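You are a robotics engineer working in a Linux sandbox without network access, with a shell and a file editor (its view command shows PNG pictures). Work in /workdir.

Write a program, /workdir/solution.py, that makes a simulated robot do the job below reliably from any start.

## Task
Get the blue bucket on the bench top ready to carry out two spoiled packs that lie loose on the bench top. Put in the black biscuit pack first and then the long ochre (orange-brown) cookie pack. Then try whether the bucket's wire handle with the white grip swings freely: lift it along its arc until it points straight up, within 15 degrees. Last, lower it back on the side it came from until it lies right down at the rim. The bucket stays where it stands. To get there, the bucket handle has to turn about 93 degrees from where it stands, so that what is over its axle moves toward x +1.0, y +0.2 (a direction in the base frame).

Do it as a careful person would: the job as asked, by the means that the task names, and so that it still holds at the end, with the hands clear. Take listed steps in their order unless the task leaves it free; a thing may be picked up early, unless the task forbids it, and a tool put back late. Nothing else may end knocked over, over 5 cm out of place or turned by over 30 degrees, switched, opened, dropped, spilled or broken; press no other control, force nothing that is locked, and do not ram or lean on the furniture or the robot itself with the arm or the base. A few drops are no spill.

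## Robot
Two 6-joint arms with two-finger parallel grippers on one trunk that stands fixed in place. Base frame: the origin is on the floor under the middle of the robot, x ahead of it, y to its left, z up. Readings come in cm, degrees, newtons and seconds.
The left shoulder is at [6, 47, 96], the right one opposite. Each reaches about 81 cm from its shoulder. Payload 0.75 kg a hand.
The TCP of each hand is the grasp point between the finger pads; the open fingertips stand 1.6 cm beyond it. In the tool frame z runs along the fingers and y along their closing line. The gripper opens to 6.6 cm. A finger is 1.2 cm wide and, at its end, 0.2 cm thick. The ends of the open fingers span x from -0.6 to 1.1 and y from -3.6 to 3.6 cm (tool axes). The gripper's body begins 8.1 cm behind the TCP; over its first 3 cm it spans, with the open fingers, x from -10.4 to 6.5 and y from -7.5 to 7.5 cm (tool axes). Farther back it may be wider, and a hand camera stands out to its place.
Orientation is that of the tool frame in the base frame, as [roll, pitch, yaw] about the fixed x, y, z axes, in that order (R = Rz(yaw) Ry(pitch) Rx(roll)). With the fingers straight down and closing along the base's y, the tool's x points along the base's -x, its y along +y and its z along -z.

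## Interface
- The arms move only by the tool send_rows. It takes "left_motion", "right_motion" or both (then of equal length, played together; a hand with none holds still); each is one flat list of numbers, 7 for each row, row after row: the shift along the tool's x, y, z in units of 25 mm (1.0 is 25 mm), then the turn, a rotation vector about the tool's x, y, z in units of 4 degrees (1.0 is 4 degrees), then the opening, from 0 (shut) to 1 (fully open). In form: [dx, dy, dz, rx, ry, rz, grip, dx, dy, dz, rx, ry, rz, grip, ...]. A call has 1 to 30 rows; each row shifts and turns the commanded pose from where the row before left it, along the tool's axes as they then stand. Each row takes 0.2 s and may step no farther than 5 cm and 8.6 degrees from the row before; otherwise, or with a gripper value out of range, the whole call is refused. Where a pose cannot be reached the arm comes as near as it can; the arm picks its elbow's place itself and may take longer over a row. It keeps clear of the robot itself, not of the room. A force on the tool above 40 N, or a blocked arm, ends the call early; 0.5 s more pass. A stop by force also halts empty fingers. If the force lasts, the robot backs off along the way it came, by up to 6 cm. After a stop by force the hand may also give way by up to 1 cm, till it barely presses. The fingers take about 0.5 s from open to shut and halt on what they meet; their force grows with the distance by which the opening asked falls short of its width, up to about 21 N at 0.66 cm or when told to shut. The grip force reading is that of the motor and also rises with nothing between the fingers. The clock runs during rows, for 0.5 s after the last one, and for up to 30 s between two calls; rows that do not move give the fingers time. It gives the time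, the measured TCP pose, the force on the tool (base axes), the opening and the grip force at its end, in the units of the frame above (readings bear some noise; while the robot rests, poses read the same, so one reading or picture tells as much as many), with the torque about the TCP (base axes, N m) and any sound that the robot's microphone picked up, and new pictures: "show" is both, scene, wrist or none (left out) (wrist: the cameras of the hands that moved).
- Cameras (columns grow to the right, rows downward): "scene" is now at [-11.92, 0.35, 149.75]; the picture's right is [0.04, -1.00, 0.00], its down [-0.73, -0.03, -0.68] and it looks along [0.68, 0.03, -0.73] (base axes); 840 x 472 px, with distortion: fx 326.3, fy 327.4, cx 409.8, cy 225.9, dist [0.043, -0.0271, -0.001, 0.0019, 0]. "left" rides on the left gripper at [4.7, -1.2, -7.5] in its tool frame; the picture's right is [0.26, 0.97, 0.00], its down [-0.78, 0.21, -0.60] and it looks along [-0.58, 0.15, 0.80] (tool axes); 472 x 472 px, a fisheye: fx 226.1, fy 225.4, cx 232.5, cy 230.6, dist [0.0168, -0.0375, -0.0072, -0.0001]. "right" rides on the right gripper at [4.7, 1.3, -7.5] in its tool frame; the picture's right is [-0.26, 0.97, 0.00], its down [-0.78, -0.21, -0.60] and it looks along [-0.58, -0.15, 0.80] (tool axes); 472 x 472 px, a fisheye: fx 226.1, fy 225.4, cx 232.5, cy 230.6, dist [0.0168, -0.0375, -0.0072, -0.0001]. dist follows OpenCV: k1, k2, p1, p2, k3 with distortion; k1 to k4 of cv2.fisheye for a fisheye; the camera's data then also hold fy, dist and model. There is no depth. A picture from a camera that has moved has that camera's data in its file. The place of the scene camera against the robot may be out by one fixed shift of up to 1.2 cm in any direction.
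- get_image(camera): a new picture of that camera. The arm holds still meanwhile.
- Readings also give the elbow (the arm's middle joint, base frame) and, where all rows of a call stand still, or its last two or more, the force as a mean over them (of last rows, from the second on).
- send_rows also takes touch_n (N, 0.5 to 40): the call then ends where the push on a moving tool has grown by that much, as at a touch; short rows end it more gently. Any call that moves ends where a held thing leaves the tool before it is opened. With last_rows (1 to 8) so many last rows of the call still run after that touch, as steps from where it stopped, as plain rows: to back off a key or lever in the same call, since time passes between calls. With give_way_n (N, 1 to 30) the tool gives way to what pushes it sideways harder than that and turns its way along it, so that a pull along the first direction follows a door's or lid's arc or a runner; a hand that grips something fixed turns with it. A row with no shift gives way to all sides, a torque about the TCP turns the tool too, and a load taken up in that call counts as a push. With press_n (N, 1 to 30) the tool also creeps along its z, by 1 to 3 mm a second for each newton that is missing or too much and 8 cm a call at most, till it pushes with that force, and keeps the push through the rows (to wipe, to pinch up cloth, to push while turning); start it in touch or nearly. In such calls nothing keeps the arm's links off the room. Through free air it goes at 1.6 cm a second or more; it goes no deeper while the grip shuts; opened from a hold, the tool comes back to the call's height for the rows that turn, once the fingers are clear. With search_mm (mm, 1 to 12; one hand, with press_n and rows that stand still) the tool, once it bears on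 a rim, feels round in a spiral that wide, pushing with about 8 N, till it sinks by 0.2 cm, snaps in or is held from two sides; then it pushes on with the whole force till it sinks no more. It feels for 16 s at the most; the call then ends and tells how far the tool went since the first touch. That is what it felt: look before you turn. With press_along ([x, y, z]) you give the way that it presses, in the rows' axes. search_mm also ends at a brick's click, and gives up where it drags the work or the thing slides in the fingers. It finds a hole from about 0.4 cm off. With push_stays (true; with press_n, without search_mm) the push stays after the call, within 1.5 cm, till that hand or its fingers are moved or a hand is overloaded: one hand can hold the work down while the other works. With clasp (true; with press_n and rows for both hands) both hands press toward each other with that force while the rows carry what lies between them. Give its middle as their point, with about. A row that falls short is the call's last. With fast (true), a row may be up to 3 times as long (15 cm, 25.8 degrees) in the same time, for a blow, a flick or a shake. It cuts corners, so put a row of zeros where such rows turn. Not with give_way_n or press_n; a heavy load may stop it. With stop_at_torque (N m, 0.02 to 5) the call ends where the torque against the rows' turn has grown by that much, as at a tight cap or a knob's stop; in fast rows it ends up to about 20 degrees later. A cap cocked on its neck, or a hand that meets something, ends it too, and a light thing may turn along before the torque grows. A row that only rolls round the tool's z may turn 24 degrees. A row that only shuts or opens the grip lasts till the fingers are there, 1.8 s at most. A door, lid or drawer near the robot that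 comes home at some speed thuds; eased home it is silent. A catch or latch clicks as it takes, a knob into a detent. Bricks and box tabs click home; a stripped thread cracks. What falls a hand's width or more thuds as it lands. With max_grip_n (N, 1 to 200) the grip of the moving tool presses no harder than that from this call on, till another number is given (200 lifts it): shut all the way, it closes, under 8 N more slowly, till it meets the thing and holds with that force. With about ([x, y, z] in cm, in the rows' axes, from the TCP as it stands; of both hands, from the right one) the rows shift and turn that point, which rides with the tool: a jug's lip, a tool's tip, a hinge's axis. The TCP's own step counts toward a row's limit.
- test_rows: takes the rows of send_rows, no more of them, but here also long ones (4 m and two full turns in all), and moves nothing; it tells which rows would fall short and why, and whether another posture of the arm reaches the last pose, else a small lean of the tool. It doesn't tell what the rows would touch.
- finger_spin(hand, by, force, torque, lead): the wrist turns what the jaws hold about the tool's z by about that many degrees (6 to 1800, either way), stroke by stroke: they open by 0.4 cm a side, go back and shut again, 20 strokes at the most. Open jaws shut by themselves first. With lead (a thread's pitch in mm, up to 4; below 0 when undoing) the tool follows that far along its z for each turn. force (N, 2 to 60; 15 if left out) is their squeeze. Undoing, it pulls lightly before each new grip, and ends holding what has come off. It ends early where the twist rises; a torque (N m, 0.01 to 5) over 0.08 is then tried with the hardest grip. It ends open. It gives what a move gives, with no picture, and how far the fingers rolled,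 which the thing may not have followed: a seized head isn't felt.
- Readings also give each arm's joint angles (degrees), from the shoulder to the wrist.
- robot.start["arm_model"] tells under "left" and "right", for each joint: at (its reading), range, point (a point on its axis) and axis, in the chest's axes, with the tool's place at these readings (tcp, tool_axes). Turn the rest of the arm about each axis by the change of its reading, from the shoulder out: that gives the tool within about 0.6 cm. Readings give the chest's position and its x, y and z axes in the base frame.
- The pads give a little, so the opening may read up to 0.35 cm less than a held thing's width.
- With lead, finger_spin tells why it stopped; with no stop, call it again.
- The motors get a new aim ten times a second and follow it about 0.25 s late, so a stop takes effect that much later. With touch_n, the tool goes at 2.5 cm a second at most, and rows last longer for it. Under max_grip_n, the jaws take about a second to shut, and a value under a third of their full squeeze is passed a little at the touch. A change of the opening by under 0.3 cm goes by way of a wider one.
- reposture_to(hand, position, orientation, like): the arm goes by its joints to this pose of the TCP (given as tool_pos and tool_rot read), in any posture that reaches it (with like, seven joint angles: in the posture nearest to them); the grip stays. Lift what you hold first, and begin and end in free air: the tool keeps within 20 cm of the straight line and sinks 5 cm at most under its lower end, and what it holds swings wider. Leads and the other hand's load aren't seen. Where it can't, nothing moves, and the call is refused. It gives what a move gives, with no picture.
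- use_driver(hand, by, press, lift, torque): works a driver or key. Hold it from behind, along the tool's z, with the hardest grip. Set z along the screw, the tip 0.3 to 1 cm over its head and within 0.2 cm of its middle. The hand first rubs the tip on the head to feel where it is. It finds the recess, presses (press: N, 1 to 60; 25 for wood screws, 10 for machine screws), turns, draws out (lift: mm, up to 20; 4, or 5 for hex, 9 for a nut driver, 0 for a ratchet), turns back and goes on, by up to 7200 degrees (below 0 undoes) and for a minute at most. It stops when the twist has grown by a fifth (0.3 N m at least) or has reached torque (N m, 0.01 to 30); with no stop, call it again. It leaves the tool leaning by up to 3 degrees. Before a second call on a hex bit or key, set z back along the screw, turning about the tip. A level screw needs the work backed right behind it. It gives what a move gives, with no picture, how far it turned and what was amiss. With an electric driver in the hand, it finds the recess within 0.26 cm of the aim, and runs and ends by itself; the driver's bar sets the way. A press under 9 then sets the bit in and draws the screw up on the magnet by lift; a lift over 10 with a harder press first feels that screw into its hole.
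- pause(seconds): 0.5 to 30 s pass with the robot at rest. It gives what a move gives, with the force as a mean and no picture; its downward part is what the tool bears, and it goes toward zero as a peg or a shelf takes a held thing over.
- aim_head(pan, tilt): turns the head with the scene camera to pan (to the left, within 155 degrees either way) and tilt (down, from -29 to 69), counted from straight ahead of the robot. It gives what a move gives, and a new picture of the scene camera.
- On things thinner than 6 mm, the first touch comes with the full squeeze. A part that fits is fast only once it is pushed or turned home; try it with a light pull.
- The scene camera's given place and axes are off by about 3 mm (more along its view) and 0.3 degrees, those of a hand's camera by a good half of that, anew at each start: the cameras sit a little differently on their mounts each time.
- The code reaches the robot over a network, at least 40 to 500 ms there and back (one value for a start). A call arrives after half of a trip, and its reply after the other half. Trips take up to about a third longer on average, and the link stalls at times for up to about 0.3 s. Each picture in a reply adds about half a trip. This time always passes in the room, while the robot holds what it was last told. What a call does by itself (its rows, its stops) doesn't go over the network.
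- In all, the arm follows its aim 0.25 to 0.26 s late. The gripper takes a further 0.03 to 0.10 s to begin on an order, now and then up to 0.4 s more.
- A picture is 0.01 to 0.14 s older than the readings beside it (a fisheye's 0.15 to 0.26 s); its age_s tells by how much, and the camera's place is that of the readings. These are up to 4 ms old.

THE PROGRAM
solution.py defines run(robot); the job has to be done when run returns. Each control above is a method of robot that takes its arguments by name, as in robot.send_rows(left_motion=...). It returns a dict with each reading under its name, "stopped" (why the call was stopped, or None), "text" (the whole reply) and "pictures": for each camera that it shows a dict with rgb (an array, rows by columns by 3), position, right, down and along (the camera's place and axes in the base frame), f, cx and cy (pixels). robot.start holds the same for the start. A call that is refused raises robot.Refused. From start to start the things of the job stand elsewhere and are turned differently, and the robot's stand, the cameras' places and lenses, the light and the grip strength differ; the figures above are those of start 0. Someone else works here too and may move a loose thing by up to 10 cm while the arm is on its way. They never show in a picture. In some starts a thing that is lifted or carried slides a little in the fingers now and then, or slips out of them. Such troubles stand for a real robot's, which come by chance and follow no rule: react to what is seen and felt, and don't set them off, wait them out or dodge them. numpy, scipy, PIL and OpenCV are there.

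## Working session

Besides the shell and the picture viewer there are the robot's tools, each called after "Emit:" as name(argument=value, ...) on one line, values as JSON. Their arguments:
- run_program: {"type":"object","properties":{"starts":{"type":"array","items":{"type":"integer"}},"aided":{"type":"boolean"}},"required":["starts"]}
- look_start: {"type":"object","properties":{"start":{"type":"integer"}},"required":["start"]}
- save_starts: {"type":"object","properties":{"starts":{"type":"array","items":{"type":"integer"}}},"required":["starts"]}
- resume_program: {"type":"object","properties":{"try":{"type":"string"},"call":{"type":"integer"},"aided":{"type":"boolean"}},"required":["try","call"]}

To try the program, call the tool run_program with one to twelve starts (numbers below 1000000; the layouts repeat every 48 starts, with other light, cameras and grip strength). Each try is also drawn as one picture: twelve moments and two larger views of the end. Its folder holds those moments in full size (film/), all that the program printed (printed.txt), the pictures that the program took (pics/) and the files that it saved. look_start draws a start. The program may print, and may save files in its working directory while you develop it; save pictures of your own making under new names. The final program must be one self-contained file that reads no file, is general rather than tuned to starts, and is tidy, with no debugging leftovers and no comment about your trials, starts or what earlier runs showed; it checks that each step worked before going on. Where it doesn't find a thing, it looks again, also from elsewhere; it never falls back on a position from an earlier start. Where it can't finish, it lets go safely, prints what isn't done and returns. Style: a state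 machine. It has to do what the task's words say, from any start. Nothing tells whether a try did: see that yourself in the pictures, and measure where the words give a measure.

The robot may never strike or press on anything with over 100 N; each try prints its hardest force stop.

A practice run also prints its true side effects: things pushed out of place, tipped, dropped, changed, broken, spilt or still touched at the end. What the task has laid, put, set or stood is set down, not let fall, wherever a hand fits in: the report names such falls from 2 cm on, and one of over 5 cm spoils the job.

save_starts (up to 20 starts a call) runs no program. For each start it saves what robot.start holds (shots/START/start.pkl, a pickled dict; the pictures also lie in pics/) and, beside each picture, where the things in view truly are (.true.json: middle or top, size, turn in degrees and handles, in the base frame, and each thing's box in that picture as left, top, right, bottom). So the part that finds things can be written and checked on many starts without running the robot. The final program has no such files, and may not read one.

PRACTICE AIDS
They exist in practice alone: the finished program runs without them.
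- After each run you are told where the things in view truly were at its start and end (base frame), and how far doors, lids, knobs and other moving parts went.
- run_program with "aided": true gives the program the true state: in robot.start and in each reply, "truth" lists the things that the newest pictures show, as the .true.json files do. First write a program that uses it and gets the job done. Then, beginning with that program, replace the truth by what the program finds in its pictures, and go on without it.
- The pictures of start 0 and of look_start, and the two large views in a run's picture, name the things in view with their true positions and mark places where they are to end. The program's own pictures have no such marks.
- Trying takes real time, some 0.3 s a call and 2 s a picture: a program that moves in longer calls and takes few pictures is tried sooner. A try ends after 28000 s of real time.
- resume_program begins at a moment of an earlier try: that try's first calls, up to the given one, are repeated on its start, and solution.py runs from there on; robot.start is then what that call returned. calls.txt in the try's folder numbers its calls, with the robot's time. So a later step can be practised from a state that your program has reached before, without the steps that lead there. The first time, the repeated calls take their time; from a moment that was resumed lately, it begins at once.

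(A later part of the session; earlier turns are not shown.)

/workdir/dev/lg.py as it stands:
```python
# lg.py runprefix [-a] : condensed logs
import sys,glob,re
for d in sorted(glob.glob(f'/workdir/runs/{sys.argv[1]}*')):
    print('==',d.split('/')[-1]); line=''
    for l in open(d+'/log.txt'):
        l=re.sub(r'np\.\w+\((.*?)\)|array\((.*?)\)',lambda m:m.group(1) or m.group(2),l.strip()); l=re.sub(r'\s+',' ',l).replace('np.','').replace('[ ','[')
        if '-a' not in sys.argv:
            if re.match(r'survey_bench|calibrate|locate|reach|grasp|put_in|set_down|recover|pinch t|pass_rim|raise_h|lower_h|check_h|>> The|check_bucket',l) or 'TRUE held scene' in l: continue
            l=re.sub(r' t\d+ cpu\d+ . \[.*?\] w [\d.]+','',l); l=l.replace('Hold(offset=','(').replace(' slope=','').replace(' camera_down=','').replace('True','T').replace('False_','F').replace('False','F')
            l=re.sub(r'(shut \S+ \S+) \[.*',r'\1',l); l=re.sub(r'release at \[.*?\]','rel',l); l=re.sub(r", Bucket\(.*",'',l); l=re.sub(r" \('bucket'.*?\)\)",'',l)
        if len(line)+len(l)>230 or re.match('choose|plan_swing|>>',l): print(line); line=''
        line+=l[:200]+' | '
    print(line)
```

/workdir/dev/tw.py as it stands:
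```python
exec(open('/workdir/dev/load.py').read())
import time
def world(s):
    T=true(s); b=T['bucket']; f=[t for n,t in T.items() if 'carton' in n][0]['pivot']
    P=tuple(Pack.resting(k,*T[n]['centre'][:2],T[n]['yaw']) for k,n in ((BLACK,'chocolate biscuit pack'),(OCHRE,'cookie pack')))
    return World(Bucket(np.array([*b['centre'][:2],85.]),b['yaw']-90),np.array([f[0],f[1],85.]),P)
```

Emit:
run_program(starts=[8,30,4,34])

```text
start 8: the program ran to its end; ended at 456 s after 198 calls; force stops 0; side effects: none; picture: runs/025_start8/film.png
truly, at the start (base frame, cm): chocolate biscuit pack middle [33.5, -22.3, 88.7], turned 51.0 degrees; bucket middle [55.2, 4.6, 98.2], turned -171.0 degrees; cookie pack middle [33.5, 25.6, 88.3], turned 96.0 degrees; bucket handle middle [53.0, 17.7, 108.8], turned to 93.0 degrees (shut 93.0, open -93.0); stock carton left flap middle [58.8, -32.0, 108.6], turned to 52.3 degrees (shut -90.0, open 60.0)
truly, at the end (base frame, cm): bucket middle [55.2, 4.4, 98.2], turned -170.0 degrees; cookie pack middle [56.7, 4.4, 95.1]; bucket handle middle [52.8, 17.4, 108.8], turned to 93.0 degrees (shut 93.0, open -93.0); stock carton left flap middle [58.8, -32.0, 108.6], turned to 52.3 degrees (shut -90.0, open 60.0)
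truly, parts that move: bucket handle turns from 93 (shut) to -93 (open) degrees: 93 at the start, 3.6 to 93 on the way, 93 at the end; stock carton left flap turns from -90 (shut) to 60 (open) degrees: 52.3 at the start, 52.3 to 52.3 on the way, 52.3 at the end; clear key slides from 0 (shut) to 3 (open) mm: -0 at the start, -0 to -0 on the way, -0 at the end; spray bottle trigger turns from 0 (shut) to 20 (open) degrees: -0 at the start, -0 to -0 on the way, -0 at the end; station power switch turns from -12 (shut) to 12 (open) degrees: 12 at the start, 12 to 12 on the way, 12 at the end; print key slides from 0 (shut) to 3 (open) mm: -0 at the start, -0 to -0 on the way, -0 at the end; label roll lid turns from 0 (shut) to 93 (open) degrees: -0 at the start, -0 to -0 on the way, -0 at the end; stock carton back flap turns from -90 (shut) to 60 (open) degrees: 38.2 at the start, 38.2 to 38.2 on the way, 38.2 at the end
Trouble in grasp: the black biscuit pack is not between the fingers
The black biscuit pack is in the bucket.
The ochre cookie pack is in the bucket.
The handle swings up freely.
The handle lies at the rim again. All is done.

start 30: the program ran to its end; ended at 336 s after 104 calls; force stops 0; side effects: none; picture: runs/025_start30/film.png
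truly, at the start (base frame, cm): chocolate biscuit pack middle [33.8, -20.4, 88.7], turned -44.0 degrees; bucket middle [45.5, 9.0, 98.2], turned 96.0 degrees; cookie pack middle [46.9, 38.4, 88.3], turned -92.0 degrees; stock carton left flap middle [53.8, -32.0, 108.6], turned to 52.3 degrees (shut -90.0, open 60.0); clear key middle [64.0, 54.5, 93.3], slid to -0.0 (shut 0.0, open 0.3); checked cloth middle [58.5, 34.4, 86.9], its own corners [[55.6, 33.6, 85.1], [61.9, 27.8, 85.3], [52.6, 32.1, 85.2], [56.0, 47.9, 85.5]], 17% lying open; print key middle [64.0, 59.5, 93.3], slid to -0.0 (shut 0.0, open 0.3); cookie pack middle [63.9, -73.3, 109.2], turned -93.0 degrees
truly, at the end (base frame, cm): chocolate biscuit pack middle [46.8, 8.5, 89.1]; bucket middle [45.5, 9.0, 98.2], turned 96.0 degrees; cookie pack middle [46.9, 38.4, 88.3], turned -92.0 degrees; stock carton left flap middle [53.8, -32.0, 108.6], turned to 52.3 degrees (shut -90.0, open 60.0); clear key middle [64.0, 54.5, 93.3], slid to -0.0 (shut 0.0, open 0.3); checked cloth middle [58.5, 34.4, 86.9], its own corners [[55.6, 33.6, 85.1], [61.9, 27.8, 85.3], [52.6, 32.1, 85.2], [56.0, 47.9, 85.5]], 17% lying open; print key middle [64.0, 59.5, 93.3], slid to -0.0 (shut 0.0, open 0.3); cookie pack middle [63.9, -73.3, 109.2], turned -93.0 degrees
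truly, parts that move: stock carton left flap turns from -90 (shut) to 60 (open) degrees: 52.3 at the start, 52.3 to 52.3 on the way, 52.3 at the end; clear key slides from 0 (shut) to 3 (open) mm: -0 at the start, -0 to -0 on the way, -0 at the end; print key slides from 0 (shut) to 3 (open) mm: -0 at the start, -0 to -0 on the way, -0 at the end; station power switch turns from -12 (shut) to 12 (open) degrees: 12 at the start, 12 to 12 on the way, 12 at the end; bucket handle turns from 93 (shut) to -93 (open) degrees: 93 at the start, 93 to 93 on the way, 93 at the end; label roll lid turns from 0 (shut) to 93 (open) degrees: -0 at the start, -0 to -0 on the way, -0 at the end; stock carton back flap turns from -90 (shut) to 60 (open) degrees: 38.2 at the start, 38.2 to 38.2 on the way, 38.2 at the end
The black biscuit pack is in the bucket.
Trouble in choose: no arm can get at the ochre cookie pack
Trouble in choose: no arm can get at the ochre cookie pack
Trouble in choose: no arm can get at the ochre cookie pack
Trouble in choose: no arm can get at the ochre cookie pack
Trouble in choose: no arm can get at the ochre cookie pack
Trouble in choose: no arm can get at the ochre cookie pack
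Trouble in choose: no arm can get at the ochre cookie pack
Trouble in choose: no arm can get at the ochre cookie pack
Trouble in choose: no arm can get at the ochre cookie pack
Trouble in choose: no arm can get at the ochre cookie pack
Trouble in choose: no arm can get at the ochre cookie pack
Trouble in choose: no arm can get at the ochre cookie pack
Not done: the ochre cookie pack is not in the bucket; the handle has not been swung up and back

start 4: the program ran to its end; ended at 1044 s after 387 calls; force stops 0; side effects: none; picture: runs/025_start4/film.png
truly, at the start (base frame, cm): chocolate biscuit pack middle [50.2, -28.8, 88.7], turned 130.0 degrees; bucket middle [56.0, -5.8, 98.2], turned -179.0 degrees; cookie pack middle [36.8, 22.3, 88.3], turned 88.0 degrees; bucket handle middle [55.7, 7.5, 108.8], turned to 93.0 degrees (shut 93.0, open -93.0); stock carton left flap middle [53.8, -42.0, 108.6], turned to 52.3 degrees (shut -90.0, open 60.0); clear key middle [64.0, 44.5, 93.3], slid to -0.0 (shut 0.0, open 0.3); print key middle [64.0, 49.5, 93.3], slid to -0.0 (shut 0.0, open 0.3)
truly, at the end (base frame, cm): bucket middle [57.9, -6.2, 98.2], turned 174.0 degrees; bucket handle middle [59.3, 7.0, 108.8], turned to 93.0 degrees (shut 93.0, open -93.0); stock carton left flap middle [53.8, -42.0, 108.6], turned to 52.3 degrees (shut -90.0, open 60.0); print key middle [64.0, 49.5, 93.3], slid to -0.0 (shut 0.0, open 0.3); clear key middle [64.0, 44.5, 93.3], slid to -0.0 (shut 0.0, open 0.3); station power switch middle [69.6, 47.0, 93.2], turned to 12.0 degrees (shut -12.0, open 12.0)
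truly, parts that move: bucket handle turns from 93 (shut) to -93 (open) degrees: 93 at the start, 2.2 to 93 on the way, 93 at the end; stock carton left flap turns from -90 (shut) to 60 (open) degrees: 52.3 at the start, 52.3 to 52.3 on the way, 52.3 at the end; clear key slides from 0 (shut) to 3 (open) mm: -0 at the start, -0 to -0 on the way, -0 at the end; print key slides from 0 (shut) to 3 (open) mm: -0 at the start, -0 to -0 on the way, -0 at the end; stock carton back flap turns from -90 (shut) to 60 (open) degrees: 38.2 at the start, 38.2 to 38.2 on the way, 38.2 at the end; stock carton front flap turns from -90 (shut) to 60 (open) degrees: 55.4 at the start, 55.4 to 55.4 on the way, 55.4 at the end; station power switch turns from -12 (shut) to 12 (open) degrees: 12 at the start, 12 to 12 on the way, 12 at the end; label roll lid turns from 0 (shut) to 93 (open) degrees: -0 at the start, -0 to -0 on the way, -0 at the end
Trouble in put_in: the right arm was stopped in row 9 (right hand): the held thing left the tool; the commande
Trouble in grasp: the fingers missed the black biscuit pack
The black biscuit pack is in the bucket.
Trouble in grasp: the ochre cookie pack is not between the fingers
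The ochre cookie pack is in the bucket.
The handle swings up freely.
The handle lies at the rim again. All is done.

start 34: the program ran to its end; ended at 488 s after 181 calls; force stops 0; side effects: none; picture: runs/025_start34/film.png
truly, at the start (base frame, cm): chocolate biscuit pack middle [32.5, -36.4, 88.7], turned 104.0 degrees; bucket middle [51.9, -11.1, 98.2], turned 87.0 degrees; cookie pack middle [37.2, 22.8, 88.3], turned -56.0 degrees; stock carton left flap middle [53.8, -42.0, 108.6], turned to 52.3 degrees (shut -90.0, open 60.0); print key middle [64.0, 49.5, 93.3], slid to -0.0 (shut 0.0, open 0.3); clear key middle [64.0, 44.5, 93.3], slid to -0.0 (shut 0.0, open 0.3)
truly, at the end (base frame, cm): bucket middle [51.2, -10.7, 98.2], turned 89.0 degrees; bucket handle middle [64.4, -10.9, 108.8], turned to 93.0 degrees (shut 93.0, open -93.0); stock carton left flap middle [53.8, -42.0, 108.6], turned to 52.4 degrees (shut -90.0, open 60.0); clear key middle [64.0, 44.5, 93.3], slid to -0.0 (shut 0.0, open 0.3); print key middle [64.0, 49.5, 93.3], slid to -0.0 (shut 0.0, open 0.3)
truly, parts that move: stock carton left flap turns from -90 (shut) to 60 (open) degrees: 52.3 at the start, 52.3 to 52.4 on the way, 52.4 at the end; print key slides from 0 (shut) to 3 (open) mm: -0 at the start, -0 to -0 on the way, -0 at the end; clear key slides from 0 (shut) to 3 (open) mm: -0 at the start, -0 to -0 on the way, -0 at the end; bucket handle turns from 93 (shut) to -93 (open) degrees: 93 at the start, 3.3 to 93 on the way, 93 at the end; station power switch turns from -12 (shut) to 12 (open) degrees: 12 at the start, 12 to 12 on the way, 12 at the end; stock carton back flap turns from -90 (shut) to 60 (open) degrees: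 38.2 at the start, 35.9 to 38.2 on the way, 35.9 at the end; stock carton front flap turns from -90 (shut) to 60 (open) degrees: 55.4 at the start, 55.4 to 55.4 on the way, 55.4 at the end; spray bottle trigger turns from 0 (shut) to 20 (open) degrees: -0 at the start, -0 to -0 on the way, -0 at the end
The black biscuit pack is in the bucket.
The ochre cookie pack is in the bucket.
The handle swings up freely.
The handle lies at the rim again. All is done.
```

```bash
cd /workdir; python3 dev/lg.py 025
```

```text
== 025_start30

choose ('left', (4.5,50,T), 4.8, T) | seen ([35.09, -19.96], 122, F) | seen ([34.72, -19.84], 135, F) | share 0.94 | share 0.92 | share 0.94 | shut 2.26 21.9 | rel err [0.14 0.24 0.02] w 2.26 planned COM [47.17 7.58 91.21] | 
choose | 
>> Trouble in choose: no arm can get at the ochre cookie pack | 
choose | 
>> Trouble in choose: no arm can get at the ochre cookie pack | 
choose | 
>> Trouble in choose: no arm can get at the ochre cookie pack | 
choose | 
>> Trouble in choose: no arm can get at the ochre cookie pack | 
choose | 
>> Trouble in choose: no arm can get at the ochre cookie pack | 
choose | 
>> Trouble in choose: no arm can get at the ochre cookie pack | 
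choose | 
>> Trouble in choose: no arm can get at the ochre cookie pack | 
choose | 
>> Trouble in choose: no arm can get at the ochre cookie pack | 
choose | 
>> Trouble in choose: no arm can get at the ochre cookie pack | 
choose | 
>> Trouble in choose: no arm can get at the ochre cookie pack | 
choose | 
>> Trouble in choose: no arm can get at the ochre cookie pack | 
choose | 
>> Trouble in choose: no arm can get at the ochre cookie pack | 
>> Not done: the ochre cookie pack is not in the bucket; the handle has not been swung up and back | give_up | 
== 025_start34

choose ('right', (4,62,T), 4.5, T) | seen ([32.84, -36.46], 110, F) | share 0.96 | share 0.93 | share 0.82 | shut 2.09 32.9 | rel err [0.16 -0.37 -0.15] w 2.09 planned COM [52.49 -11.29 90.58] | 
choose ('left', (0,90,T), 1.5, F) | seen ([37.51, 23.2 ], 123, F) | share 0.96 | share 0.89 | share 0.82 | shut 2.91 6.0 | rel err [0.06 0.01 -0.05] w 2.91 planned COM [28.76 5.44 88.3 ] | 
choose ('right', (4,62,T), 1.3, T) | seen ([28.78, 5.64], 72, F) | share 0.95 | share 0.84 | share 0.64 | shut 2.66 5.7 | rel err [0.07 0.18 0.49] w 2.52 planned COM [50.46 -10.06 92.44] | 
plan_swing ('left', -1, [60., 53., 4., 1.] | shut 0.36 33.0 | pinch_at 0 T bite 0.36 out -0.01 | shut 0.33 33.2 | shut 0.33 32.9 | pinch_at 5 T bite 0.36 out 0.13 | stage 3 tilt 1.7 err [0.15 0.05 -0.3 ] w 0.34 bite 0.36 | 
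== 025_start4

choose ('right', (5,40,T), 5.9, T) | seen ([50.8 , -29.23], 131, F) | share 0.78 | share 0.87 | share 0.81 | shut 1.97 22.6 | 
STOP [53. 7. 87. -34. 70. 126.] stopped in row 9 (right hand): the held thing left the tool; the commanded pose is now the | 
>> Trouble in put_in: the right arm was stopped in row 9 (right hand): the held thing left the tool; the commanded pose is now the measured one | 
choose ('right', (0,90,T), 7.3, F) | seen ([48.37, -23.59], 117, F) | share 0.82 | share 0.83 | share 0.87 | shut 2.3 21.4 | rel err [0.32 -0.04 0.12] w 2.3 planned COM [26.38 2.27 88.92] | 
choose ('right', (5,40,T), 5.9, T) | seen ([24.45, -1.2 ], 62, F) | 
choose ('right', (5,40,T), 5.9, T) | seen ([24.32, 1.07], 82, F) | seen ([24.01, -2.01], 62, F) | 
choose ('right', (5,40,T), 5.9, T) | seen ([24.76, 3.09], 88, F) | 
choose ('right', (5,40,T), 5.9, T) | seen ([24.32, -1.2 ], 64, F) | 
choose ('right', (5,40,T), 5.9, T) | seen ([24.75, 3.02], 90, F) | 
choose ('right', (5,40,T), 5.9, T) | seen ([24.43, -1.06], 64, F) | 
choose ('right', (5,40,T), 5.9, T) | seen ([24.55, 2.26], 84, F) | 
choose ('right', (5,40,T), 5.9, T) | seen ([24.27, -1.42], 64, F) | 
choose ('right', (5,40,T), 5.9, T) | seen ([24.73, 3.01], 87, F) | 
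choose ('right', (5,40,T), 5.9, T) | seen ([24.41, -1.09], 64, F) | 
choose ('right', (5,40,T), 5.9, T) | seen ([24.71, 2.48], 86, F) | 
choose ('right', (5,40,T), 5.9, T) | seen ([24.38, -1.26], 63, F) | 
choose ('right', (5,40,T), 5.9, T) | seen ([24.79, 3.21], 89, F) | 
choose ('right', (5,40,T), 5.9, T) | seen ([24.32, -1.11], 63, F) | 
choose ('right', (5,40,T), 5.9, T) | seen ([24.39, 1.09], 81, F) | seen ([24.24, -1.41], 63, F) | seen ([24.79, 3.28], 89, F) | 
choose ('right', (5,40,T), 5.9, T) | seen ([24.51, -0.75], 66, F) | 
choose ('right', (4.5,50,T), 6.4, T) | seen ([23.97, -1.83], 64, F) | share 0.80 | share 0.76 | share 0.71 | shut 0.18 23.0 | 
>> Trouble in grasp: the fingers missed the black biscuit pack | 
choose ('right', (5,40,T), 5.9, T) | seen ([24.33, 1.16], 75, F) | share 0.85 | share 0.88 | share 0.90 | shut 2.14 22.4 | rel err [-0.02 -0.05 -0.45] w 2.14 planned COM [57.19 -5.2 91.44] | 
choose ('right', (5,40,T), 3.2, T) | seen ([35.95, 22.28], 88, F) | share 0.24 | 
>> Trouble in grasp: the ochre cookie pack is not between the fingers | 
choose ('right', (5,40,T), 3.2, T) | seen ([39.01, 27.62], 88, F) | 
choose ('left', (0,90,T), 3.5, F) | seen ([38.7 , 27.17], 88, F) | share 0.86 | share 0.85 | share 0.89 | shut 2.74 7.2 | rel err [-0.06 -0.03 -0.09] w 2.66 planned COM [33.05 22.93 88.26] | 
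choose ('right', (5,40,T), 3.2, T) | seen ([32.93, 23.47], 68, F) | share 0.78 | share 0.86 | share 0.92 | shut 2.46 7.0 | rel err [0.04 0.17 -0.16] w 1.49 planned COM [59.13 -4.7 93.47] | view rejected scene | 
plan_swing ('left', 1, [40., 39., 1., 14.] | shut 0.37 23.1 | pinch_at 0 T bite 0.36 out -0.02 | shut 0.37 23.1 | shut 0.32 22.7 | pinch_at 5 T bite 0.36 out 0.15 | 
== 025_start8
view rejected left | 
choose ('right', (0,90,T), 6.9, F) | seen ([33.4 , -23.33], 50, F) | share 0.94 | share 0.00 | 
>> Trouble in grasp: the black biscuit pack is not between the fingers | 
choose ('right', (0,90,T), 6.9, F) | seen ([36.01, -27.97], 50, F) | share 0.85 | share 0.85 | share 0.87 | shut 2.13 31.2 | rel err [0.04 0.12 -0.15] w 2.13 planned COM [36.94 -16.35 88.65] | 
choose ('left', (5,40,T), 6.7, T) | seen ([37.67, -15.57], 109, F) | share 0.92 | share 0.87 | share 0.89 | shut 1.9 32.4 | rel err [0.03 0.13 -0.23] w 1.92 planned COM [57.69 2.56 92.55] | 
choose ('left', (5,40,T), 4.0, T) | seen ([33.94, 25.13], 95, F) | share 0.77 | share 0.85 | share 0.90 | shut 2.89 5.4 | rel err [0.27 0.55 0.99] w 2.74 planned COM [58.45 1.19 95.38] | 
plan_swing ('left', 1, [37., 34., 2., 12.] | shut 0.32 33.0 | pinch_at 0 T bite 0.36 out -0.13 | stage 5 tilt 1.1 err [-0.1 -0.13 -0.04] w 0.32 bite 0.36 | shut 0.32 33.0 | shut 0.32 33.8 | pinch_at 5 T bite 0.36 out 0.10 | 
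```

```bash
cd /workdir
python3 dev/vw.py 025_start4 6 0.58 4 5 6 7 10 11 13 14 15 16 17 18
```

```text
(no output)
```

View /workdir/dev/z.png

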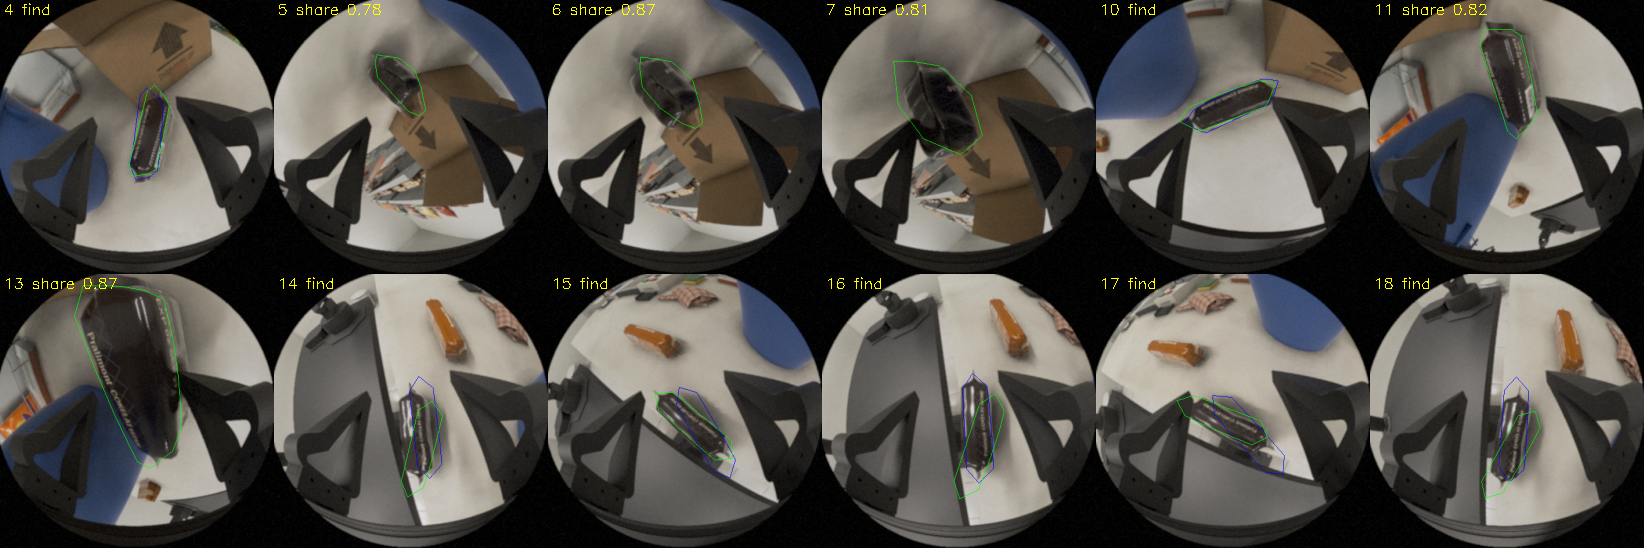

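```bash
cd /workdir; wc -l dev/src/*; cat dev/build.sh
```

```text
   18 dev/src/00_head.py
  247 dev/src/10_geom.py
  151 dev/src/20_things.py
  158 dev/src/30_see.py
  104 dev/src/35_survey.py
  132 dev/src/37_find.py
  285 dev/src/40_plan.py
   95 dev/src/45_handle.py
  151 dev/src/50_arm.py
  395 dev/src/60_job.py
 1736 total
#!/bin/bash
# build.sh [extra files...] -> solution.py
cd /workdir; cat dev/src/*.py "$@" > solution.py; python3 -m py_compile solution.py && wc -l solution.py
```

```bash
cd /workdir; cat dev/src/00_head* dev/src/10_geom* dev/src/20_things*
```

```text
"""Put the black pack and then the ochre pack into the blue bucket, and swing its handle up and back.

Lengths are in cm and angles in degrees, in the robot's base frame unless said otherwise.
"""
from dataclasses import dataclass, replace

import cv2
import numpy as np
from scipy.ndimage import binary_fill_holes, map_coordinates
from scipy.optimize import least_squares, minimize
from scipy.spatial.transform import Rotation

UP = np.array([0.0, 0.0, 1.0])
BENCH_Z = 85.0


class Trouble(Exception):
    """A step did not work."""


# ---------------------------------------------------------------- geometry

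def unit(v):
    v = np.asarray(v, float)
    return v / np.linalg.norm(v, axis=-1, keepdims=True)


def wrap(angle, period=360.0):
    return (angle + period / 2) % period - period / 2


def heading(angle):
    """Level unit vectors with these compass angles."""
    a = np.radians(angle)
    return np.stack([np.cos(a), np.sin(a), np.zeros_like(a)], -1)


def bearing(v):
    return np.degrees(np.arctan2(v[..., 1], v[..., 0]))


def turn(axis, angle):
    """Rotation matrices about a coordinate axis (0, 1 or 2)."""
    a = np.radians(np.asarray(angle, float))
    i, j = (axis + 1) % 3, (axis + 2) % 3
    m = np.zeros(a.shape + (3, 3))
    m[..., axis, axis] = 1
    m[..., i, i] = m[..., j, j] = np.cos(a)
    m[..., j, i] = np.sin(a)
    m[..., i, j] = -np.sin(a)
    return m


def from_rotvec(v):
    return Rotation.from_rotvec(v, degrees=True).as_matrix()


def to_rotvec(m):
    return Rotation.from_matrix(m).as_rotvec(degrees=True)


def inverse(m):
    return np.swapaxes(m, -1, -2)


def apply(m, v):
    return (m @ np.asarray(v, float)[..., None])[..., 0]


def carried(points, origin, axes):
    """Points of a body, for each of its poses."""
    return points @ inverse(axes) + origin[..., None, :]


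def between(a, b, count):
    """Evenly spaced vectors from a to b."""
    share = np.linspace(0, 1, count)[:, None]
    return a[..., None, :] * (1 - share) + b[..., None, :] * share


def box_edges(low, high, step=2.0):
    """Points along the edges of a box."""
    ticks = [np.linspace(a, b, int(np.ceil((b - a) / step)) + 1) for a, b in zip(low, high)]
    grid = np.stack(np.meshgrid(*ticks), -1).reshape(-1, 3)
    return grid[(np.isclose(grid, low) | np.isclose(grid, high)).sum(1) >= 2]


def box_distance(p, low, high):
    """Signed distance of points from a box."""
    d = [np.maximum(a - p[..., i], p[..., i] - b) for i, (a, b) in enumerate(zip(low, high))]
    deepest = np.maximum(np.maximum(d[0], d[1]), d[2])
    return np.where(deepest < 0, deepest, np.sqrt(sum(np.maximum(c, 0) ** 2 for c in d)))


# ---------------------------------------------------------------- the arms' kinematics and shape

SHOULDER = {"left": np.array([6.0, 47.0, 96.0]), "right": np.array([6.0, -47.0, 96.0])}
UPPER_ARM = np.array([5.955, 0.0, 30.0])
FOREARM, HAND_LENGTH, WRIST_REACH, FULL_OPENING = 30.0, 20.0, 60.5, 6.6
# Waist, shoulder, elbow, forearm roll, wrist pitch, wrist roll: kept off the stops and the singular postures.
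JOINT_LOW = np.array([-150.0, -70.0, 24.5, -168.0, 12.0, -168.0])
JOINT_HIGH = np.array([150.0, 66.0, 160.0, 168.0, 121.0, 168.0])
HOME = np.array([0.0, -19.2, 90.7, 0.0, 108.5, 0.0])

FOREARM_SHAPE = box_edges((-1.7, -1.7, 2), (1.7, 1.7, 20))
WRIST_MOTOR_SHAPE = np.vstack([box_edges((-1.9, -2.5, -5), (1.9, 2.5, 1.3)),
                               box_edges((-1.9, -2.5, -10), (1.9, 4.0, -5))])
WRIST_SHAPE = box_edges((-2.2, -2.8, -1.2), (2.0, 2.8, 7))
PALM_SHAPE = np.vstack([box_edges((-2.2, -7.3, -10.2), (2.6, 7.3, -7.2), 2.5),
                        box_edges((-10.4, -2.2, -13), (-6, 2.2, -8.6), 2.3),
                        box_edges((3.7, -2.3, -9.3), (6.3, 2.3, -7.2), 2.7),
                        box_edges((-2.2, -2.2, -14), (2.6, 2.2, -11), 3)])
# One finger, with y counted from its tip's inner face.
FINGER_SHAPE = np.array([(x, y, z) for z, xs, ys in ((1.6, (-0.1, 0.9), (0.1,)),
                                                    (0.0, (-0.7, 1.3), (0.1, 0.9)),
                                                    (-2.0, (-1.5, 2.1), (0.3, 1.9)),
                                                    (-4.0, (-2.1, 2.9), (0.5, 2.8)),
                                                    (-6.0, (-2.3, 3.2), (0.7, 3.1))) for x in xs for y in ys])


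def link_poses(side, q):
    """Origin and axes of the forearm, the wrist motor, the wrist and the tool, for joint angles q."""
    q = np.asarray(q, float)
    waist = turn(2, q[..., 0])
    elbow = SHOULDER[side] + waist @ turn(1, q[..., 1]) @ UPPER_ARM
    forearm = waist @ turn(1, q[..., 1] + q[..., 2])
    wrist = elbow + FOREARM * forearm[..., 2]
    rolled = forearm @ turn(2, q[..., 3])
    pitched = rolled @ turn(1, q[..., 4])
    tool = pitched @ turn(2, q[..., 5])
    return (elbow, forearm), (wrist, rolled), (wrist, pitched), (wrist + HAND_LENGTH * tool[..., 2], tool)


def tool_pose(side, q):
    return link_poses(side, q)[-1]


def joints_for(side, pos, axes):
    """Joint angles for tool poses, elbow up; NaN where the wrist is out of reach."""
    v = pos - HAND_LENGTH * axes[..., 2] - SHOULDER[side]
    d, upper = np.linalg.norm(v, axis=-1), np.linalg.norm(UPPER_ARM)
    offset = np.degrees(np.arctan2(UPPER_ARM[0], UPPER_ARM[2]))
    with np.errstate(invalid="ignore"):
        at_shoulder = np.degrees(np.arccos((upper ** 2 + d ** 2 - FOREARM ** 2) / (2 * upper * d)))
        at_wrist = np.degrees(np.arccos((FOREARM ** 2 + d ** 2 - upper ** 2) / (2 * FOREARM * d)))
    waist = bearing(v)
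    shoulder = np.degrees(np.arccos(v[..., 2] / d)) - at_shoulder - offset
    elbow = at_shoulder + at_wrist + offset
    m = inverse(turn(2, waist) @ turn(1, shoulder + elbow)) @ axes
    roll = np.degrees(np.arctan2(m[..., 1, 2], m[..., 0, 2]))
    pitch = np.degrees(np.arccos(np.clip(m[..., 2, 2], -1, 1)))
    twist = np.degrees(np.arctan2(m[..., 2, 1], -m[..., 2, 0]))
    return np.stack([waist, shoulder, elbow, roll, pitch, twist], -1)


def loads(side, q):
    """How hard the hand's weight bears on the shoulder and on the elbow, with 1 for a level arm."""
    (elbow, _), _, _, (pos, axes) = link_poses(side, q)
    palm, out = pos - 10 * axes[..., 2], heading(q[..., 0])
    return ((palm - SHOULDER[side]) * out).sum(-1) / 60, ((palm - elbow) * out).sum(-1) / 40


def joint_errors(side, q, errors):
    """How far the joints truly stand from their readings: six offsets, and the sag of the shoulder and the elbow."""
    sag = np.zeros(np.shape(q))
    sag[..., 1:3] = errors[6:] * np.stack(loads(side, q), -1)
    return errors[:6] + sag


def command_lead(side, q, sense):
    """How far a command has to lie beyond a posture to get the soft joints there, against friction and weight."""
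    lead = np.zeros(np.shape(q)) + sense * [0.15, 0.4, 0.43, 0.11, 0.32, 0.15] + [0, 0.8, -0.05, 0, -0.15, 0]
    lead[..., 1] += (sense[1] - 2.65) * loads(side, q)[0]
    return lead


def friction_force(side, q):
    """The force (N) that friction alone makes the arm read while shoulder and elbow turn in opposite senses."""
    lever = FOREARM / 100 * np.sin(np.radians(q[..., 2] - 11.2) / 2)
    return (2.58 + 2.0 * loads(side, q)[0]) * lever / (lever ** 2 + 0.06 ** 2)


def overstrain(side, path):
    """By how much friction may bring the force reading too near the robot's limit along each series of postures."""
    steps = np.diff(path, axis=-2)
    opposed = steps[..., 2] * np.sign(steps[..., 1]) < 0.08 * np.abs(steps[..., 1])
    return np.nan_to_num(opposed * np.maximum(friction_force(side, path[..., 1:, :]) - 33.5, 0)).max(-1)


def joint_slack(q):
    """How far postures are inside the joint limits (negative outside of them)."""
    return np.nan_to_num(np.minimum(q - JOINT_LOW, JOINT_HIGH - q).min(-1), nan=-99.0)


def followable(q):
    """Whether the arm can pass through each series of postures (the last axis but one) without a jump."""
    return (joint_slack(q).min(-1) >= 0) & (np.nan_to_num(np.abs(np.diff(q, axis=-2))).max((-1, -2)) < 60)


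def finger_points(opening):
    finger = FINGER_SHAPE + [0, opening / 2, 0]
    return np.vstack([finger, finger * [1, -1, 1]])


def arm_points(side, q):
    """Points on the outline of the arm from the elbow to the palm."""
    shapes = FOREARM_SHAPE, WRIST_MOTOR_SHAPE, WRIST_SHAPE, PALM_SHAPE
    return np.concatenate([carried(s, *pose) for s, pose in zip(shapes, link_poses(side, q))], -2)


# ---------------------------------------------------------------- cameras

def camera_axes(cam):
    return np.array([cam["right"], cam["down"], cam["along"]])


def placed(cam, position, rotation):
    """The camera at another place, and turned."""
    return dict(cam, position=position, **{key: rotation @ cam[key] for key in ("right", "down", "along")})


def project(cam, points):
    """The pixels of points."""
    p = (np.asarray(points, float) - cam["position"]) @ camera_axes(cam).T
    x, y, z, k = p[..., 0], p[..., 1], p[..., 2], cam["dist"]
    if cam["model"] == "fisheye":
        r = np.hypot(x, y) + 1e-9
        t = np.arctan2(r, z)
        t2 = np.minimum(t, 1.2) ** 2
        s = t * (1 + t2 * (k[0] + t2 * (k[1] + t2 * (k[2] + t2 * k[3])))) / r
        u, v = x * s, y * s
    else:
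        x, y = x / np.maximum(z, 1.0), y / np.maximum(z, 1.0)
        r2 = np.minimum(x * x + y * y, 2.5)
        s = 1 + r2 * (k[0] + r2 * (k[1] + r2 * k[4]))
        u = x * s + 2 * k[2] * x * y + k[3] * (r2 + 2 * x * x)
        v = y * s + 2 * k[3] * x * y + k[2] * (r2 + 2 * y * y)
    return np.stack([cam["f"] * u + cam["cx"], cam["fy"] * v + cam["cy"]], -1)


def sight_lines(cam, pixels):
    """Unit directions along which these pixels look."""
    pixels = np.asarray(pixels, float)
    u, v, k = (pixels[..., 0] - cam["cx"]) / cam["f"], (pixels[..., 1] - cam["cy"]) / cam["fy"], cam["dist"]
    if cam["model"] == "fisheye":
        t = r = np.hypot(u, v) + 1e-9
        for _ in range(8):
            t2 = np.minimum(t, 1.2) ** 2
            t = r / (1 + t2 * (k[0] + t2 * (k[1] + t2 * (k[2] + t2 * k[3]))))
        d = np.stack([u / r * np.sin(t), v / r * np.sin(t), np.cos(t)], -1)
    else:
        x, y = u, v
        for _ in range(8):
            r2 = np.minimum(x * x + y * y, 2.5)
            s = 1 + r2 * (k[0] + r2 * (k[1] + r2 * k[4]))
            x, y = ((u - 2 * k[2] * x * y - k[3] * (r2 + 2 * x * x)) / s,
                    (v - 2 * k[3] * x * y - k[2] * (r2 + 2 * y * y)) / s)
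        d = unit(np.stack([x, y, np.ones_like(x)], -1))
    return d @ camera_axes(cam)


def on_level(cam, pixels, z):
    """Where the sight lines of pixels meet the level plane at height z."""
    d = sight_lines(cam, pixels)
    return cam["position"] + d * ((z - cam["position"][2]) / np.minimum(d[..., 2:], -1e-3))


# ---------------------------------------------------------------- the things on the bench

@dataclass(frozen=True, eq=False)
class Box:
    centre: np.ndarray
    axes: np.ndarray
    size: np.ndarray

    @classmethod
    def between(cls, low, high):
        return cls((np.array(low) + high) / 2, np.eye(3), np.array(high, float) - low)

    def distance(self, p):
        return box_distance((p - self.centre) @ self.axes, -self.size / 2, self.size / 2)


# What stands at the back of the bench and beside it, from the middle of the carton's front foot.
FIXTURES = (Box.between((0, -12.2, 0), (36, 12.2, 20)),                                          # carton
            Box(np.array([-4.7, 0, 23.4]), turn(1, 38.0), np.array([11.8, 24.4, 0.6])),          # its front flap
            Box(np.array([18, 16.1, 24.7]), turn(0, 51.0), np.array([36, 12.3, 0.6])),           # its left flap
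            Box.between((-12, -90, -40), (50, -24, 70)),                                         # shelf
            Box.between((13, 22, 0), (45, 82, 32)),                                              # rack and bottle
            Box.between((-5.5, 57, 0), (13, 93, 4.5)),                                           # cloth and tray
            Box.between((2, 81, 0), (40, 135, 23)))                                              # till
BENCH_FRONT, BENCH_RIGHT = -36.7, -26.0

FLOOR_Z, AXLE_Z, RIM_Z = BENCH_Z + 0.6, BENCH_Z + 24.5, BENCH_Z + 26.5
FOOT_RADIUS, WALL_SLOPE, RIM_RADIUS, WIRE_RADIUS = 10.3, 0.11, 13.9, 14.6
REST_LIFT, GRIP_SPAN = -3.0, 17.0


@dataclass(frozen=True, eq=False)
class Bucket:
    """Its foot's middle, and the bearing of the side on which the handle rests."""
    foot: np.ndarray
    yaw: float

    @property
    def axle(self):
        return self.foot + (AXLE_Z - BENCH_Z) * UP

    def handle_axes(self, lift):
        """Towards the grip, along the axle and the way the grip moves, with the handle lifted from level."""
        return turn(2, self.yaw) @ turn(1, -np.asarray(lift, float))

    def wire(self, along, lift):
        """The point of the wire that lies this many degrees from the middle of the grip."""
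        return self.axle + apply(self.handle_axes(lift), WIRE_RADIUS * heading(along))

    def polar(self, p):
        return np.hypot(p[..., 0] - self.foot[0], p[..., 1] - self.foot[1]), p[..., 2]

    def outside(self, p):
        """Distance from the bucket taken as a solid, without the handle."""
        r, z = self.polar(p)
        over = z - RIM_Z
        wall = r - FOOT_RADIUS - WALL_SLOPE * (np.minimum(z, RIM_Z) - BENCH_Z)
        body = np.hypot(np.maximum(wall, 0), np.maximum(over, 0)) + np.minimum(np.maximum(wall, over), 0)
        return np.minimum(body, np.hypot(r - RIM_RADIUS + 0.5, over + 0.55) - 0.55)

    def inside(self, p):
        """Distance from the wall and the rim for what is in the bucket or over it."""
        r, z = self.polar(p)
        over = z - RIM_Z
        wall = FOOT_RADIUS - 0.35 + WALL_SLOPE * (np.minimum(z, RIM_Z) - BENCH_Z) - r
        return np.hypot(np.maximum(wall, 0), np.maximum(over, 0)) + np.minimum(np.maximum(wall, over), 0)


@dataclass(frozen=True)
class Kind:
    """A pack's size, the height at which to take it as it stands on the bench, and the grip (N) that it bears."""
    name: str
    length: float
    thickness: float
    width: float
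    grasp_z: float
    grip: float


BLACK = Kind("black biscuit pack", 15.6, 4.0, 7.6, BENCH_Z + 5.9, 200)
OCHRE = Kind("ochre cookie pack", 17.0, 4.5, 6.7, BENCH_Z + 4.5, 9)


@dataclass(frozen=True, eq=False)
class Pack:
    """Its axes run along its length, its thickness and its width."""
    kind: Kind
    centre: np.ndarray
    axes: np.ndarray

    @classmethod
    def resting(cls, kind, x, y, yaw, flat=False):
        """On the bench, on its narrow side or flat."""
        height = kind.thickness if flat else kind.width
        return cls(kind, np.array([x, y, BENCH_Z + height / 2]), turn(2, yaw) @ turn(0, 90.0 * flat))

    @property
    def flat(self):
        return abs(self.axes[2, 1]) > 0.7

    @property
    def yaw(self):
        return bearing(self.axes[:, 0])

    @property
    def box(self):
        return Box(self.centre, self.axes, np.array([self.kind.length, self.kind.thickness, self.kind.width]))

    def outline(self):
        """Points on the wrapper: a rounded body and a crimped fin at each end."""
        k = self.kind
        ring = heading(np.arange(22.5, 360, 45))[:, [2, 0, 1]] * [0, k.thickness / 1.9, k.width / 1.9]
        body = [ring + [x, 0, 0] for x in np.linspace(-1, 1, 5) * (k.length / 2 - 1.6)]
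        fins = [[(x * k.length / 2, 0, z * k.width / 2.3) for x in (-1, 1) for z in (-1, 0, 1)]]
        return self.centre + np.vstack(body + fins) @ self.axes.T

    def seen_from(self, origin, axes):
        return Pack(self.kind, (self.centre - origin) @ axes, axes.T @ self.axes)

    def moved_to(self, origin, axes):
        return Pack(self.kind, origin + axes @ self.centre, axes @ self.axes)


@dataclass(frozen=True, eq=False)
class World:
    """What the arms have to keep off."""
    bucket: Bucket
    carton: np.ndarray
    packs: tuple = ()

    def without(self, kind):
        return replace(self, packs=tuple(p for p in self.packs if p.kind is not kind))

    def including(self, pack):
        return replace(self, packs=self.without(pack.kind).packs + (pack,))

    def around(self, p):
        """Distance from all but the bench top and the bucket, less a margin for where the fixtures stand."""
        d = [box.distance(p - self.carton) - 1.0 for box in FIXTURES] + [k.box.distance(p) for k in self.packs]
        return np.min(d, 0)

    def clearance(self, p):
        r, z = self.bucket.polar(p)
        handle = np.hypot(r - WIRE_RADIUS, z - AXLE_Z + 0.5) - 1.0
        return np.min([self.around(p), self.bucket.outside(p), handle], 0)

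    def on_bench(self, p):
        """How far points lie within the front and the right edge of the bench top."""
        return np.minimum(p[..., 0] - self.carton[0] - BENCH_FRONT, p[..., 1] - self.carton[1] - BENCH_RIGHT)
```

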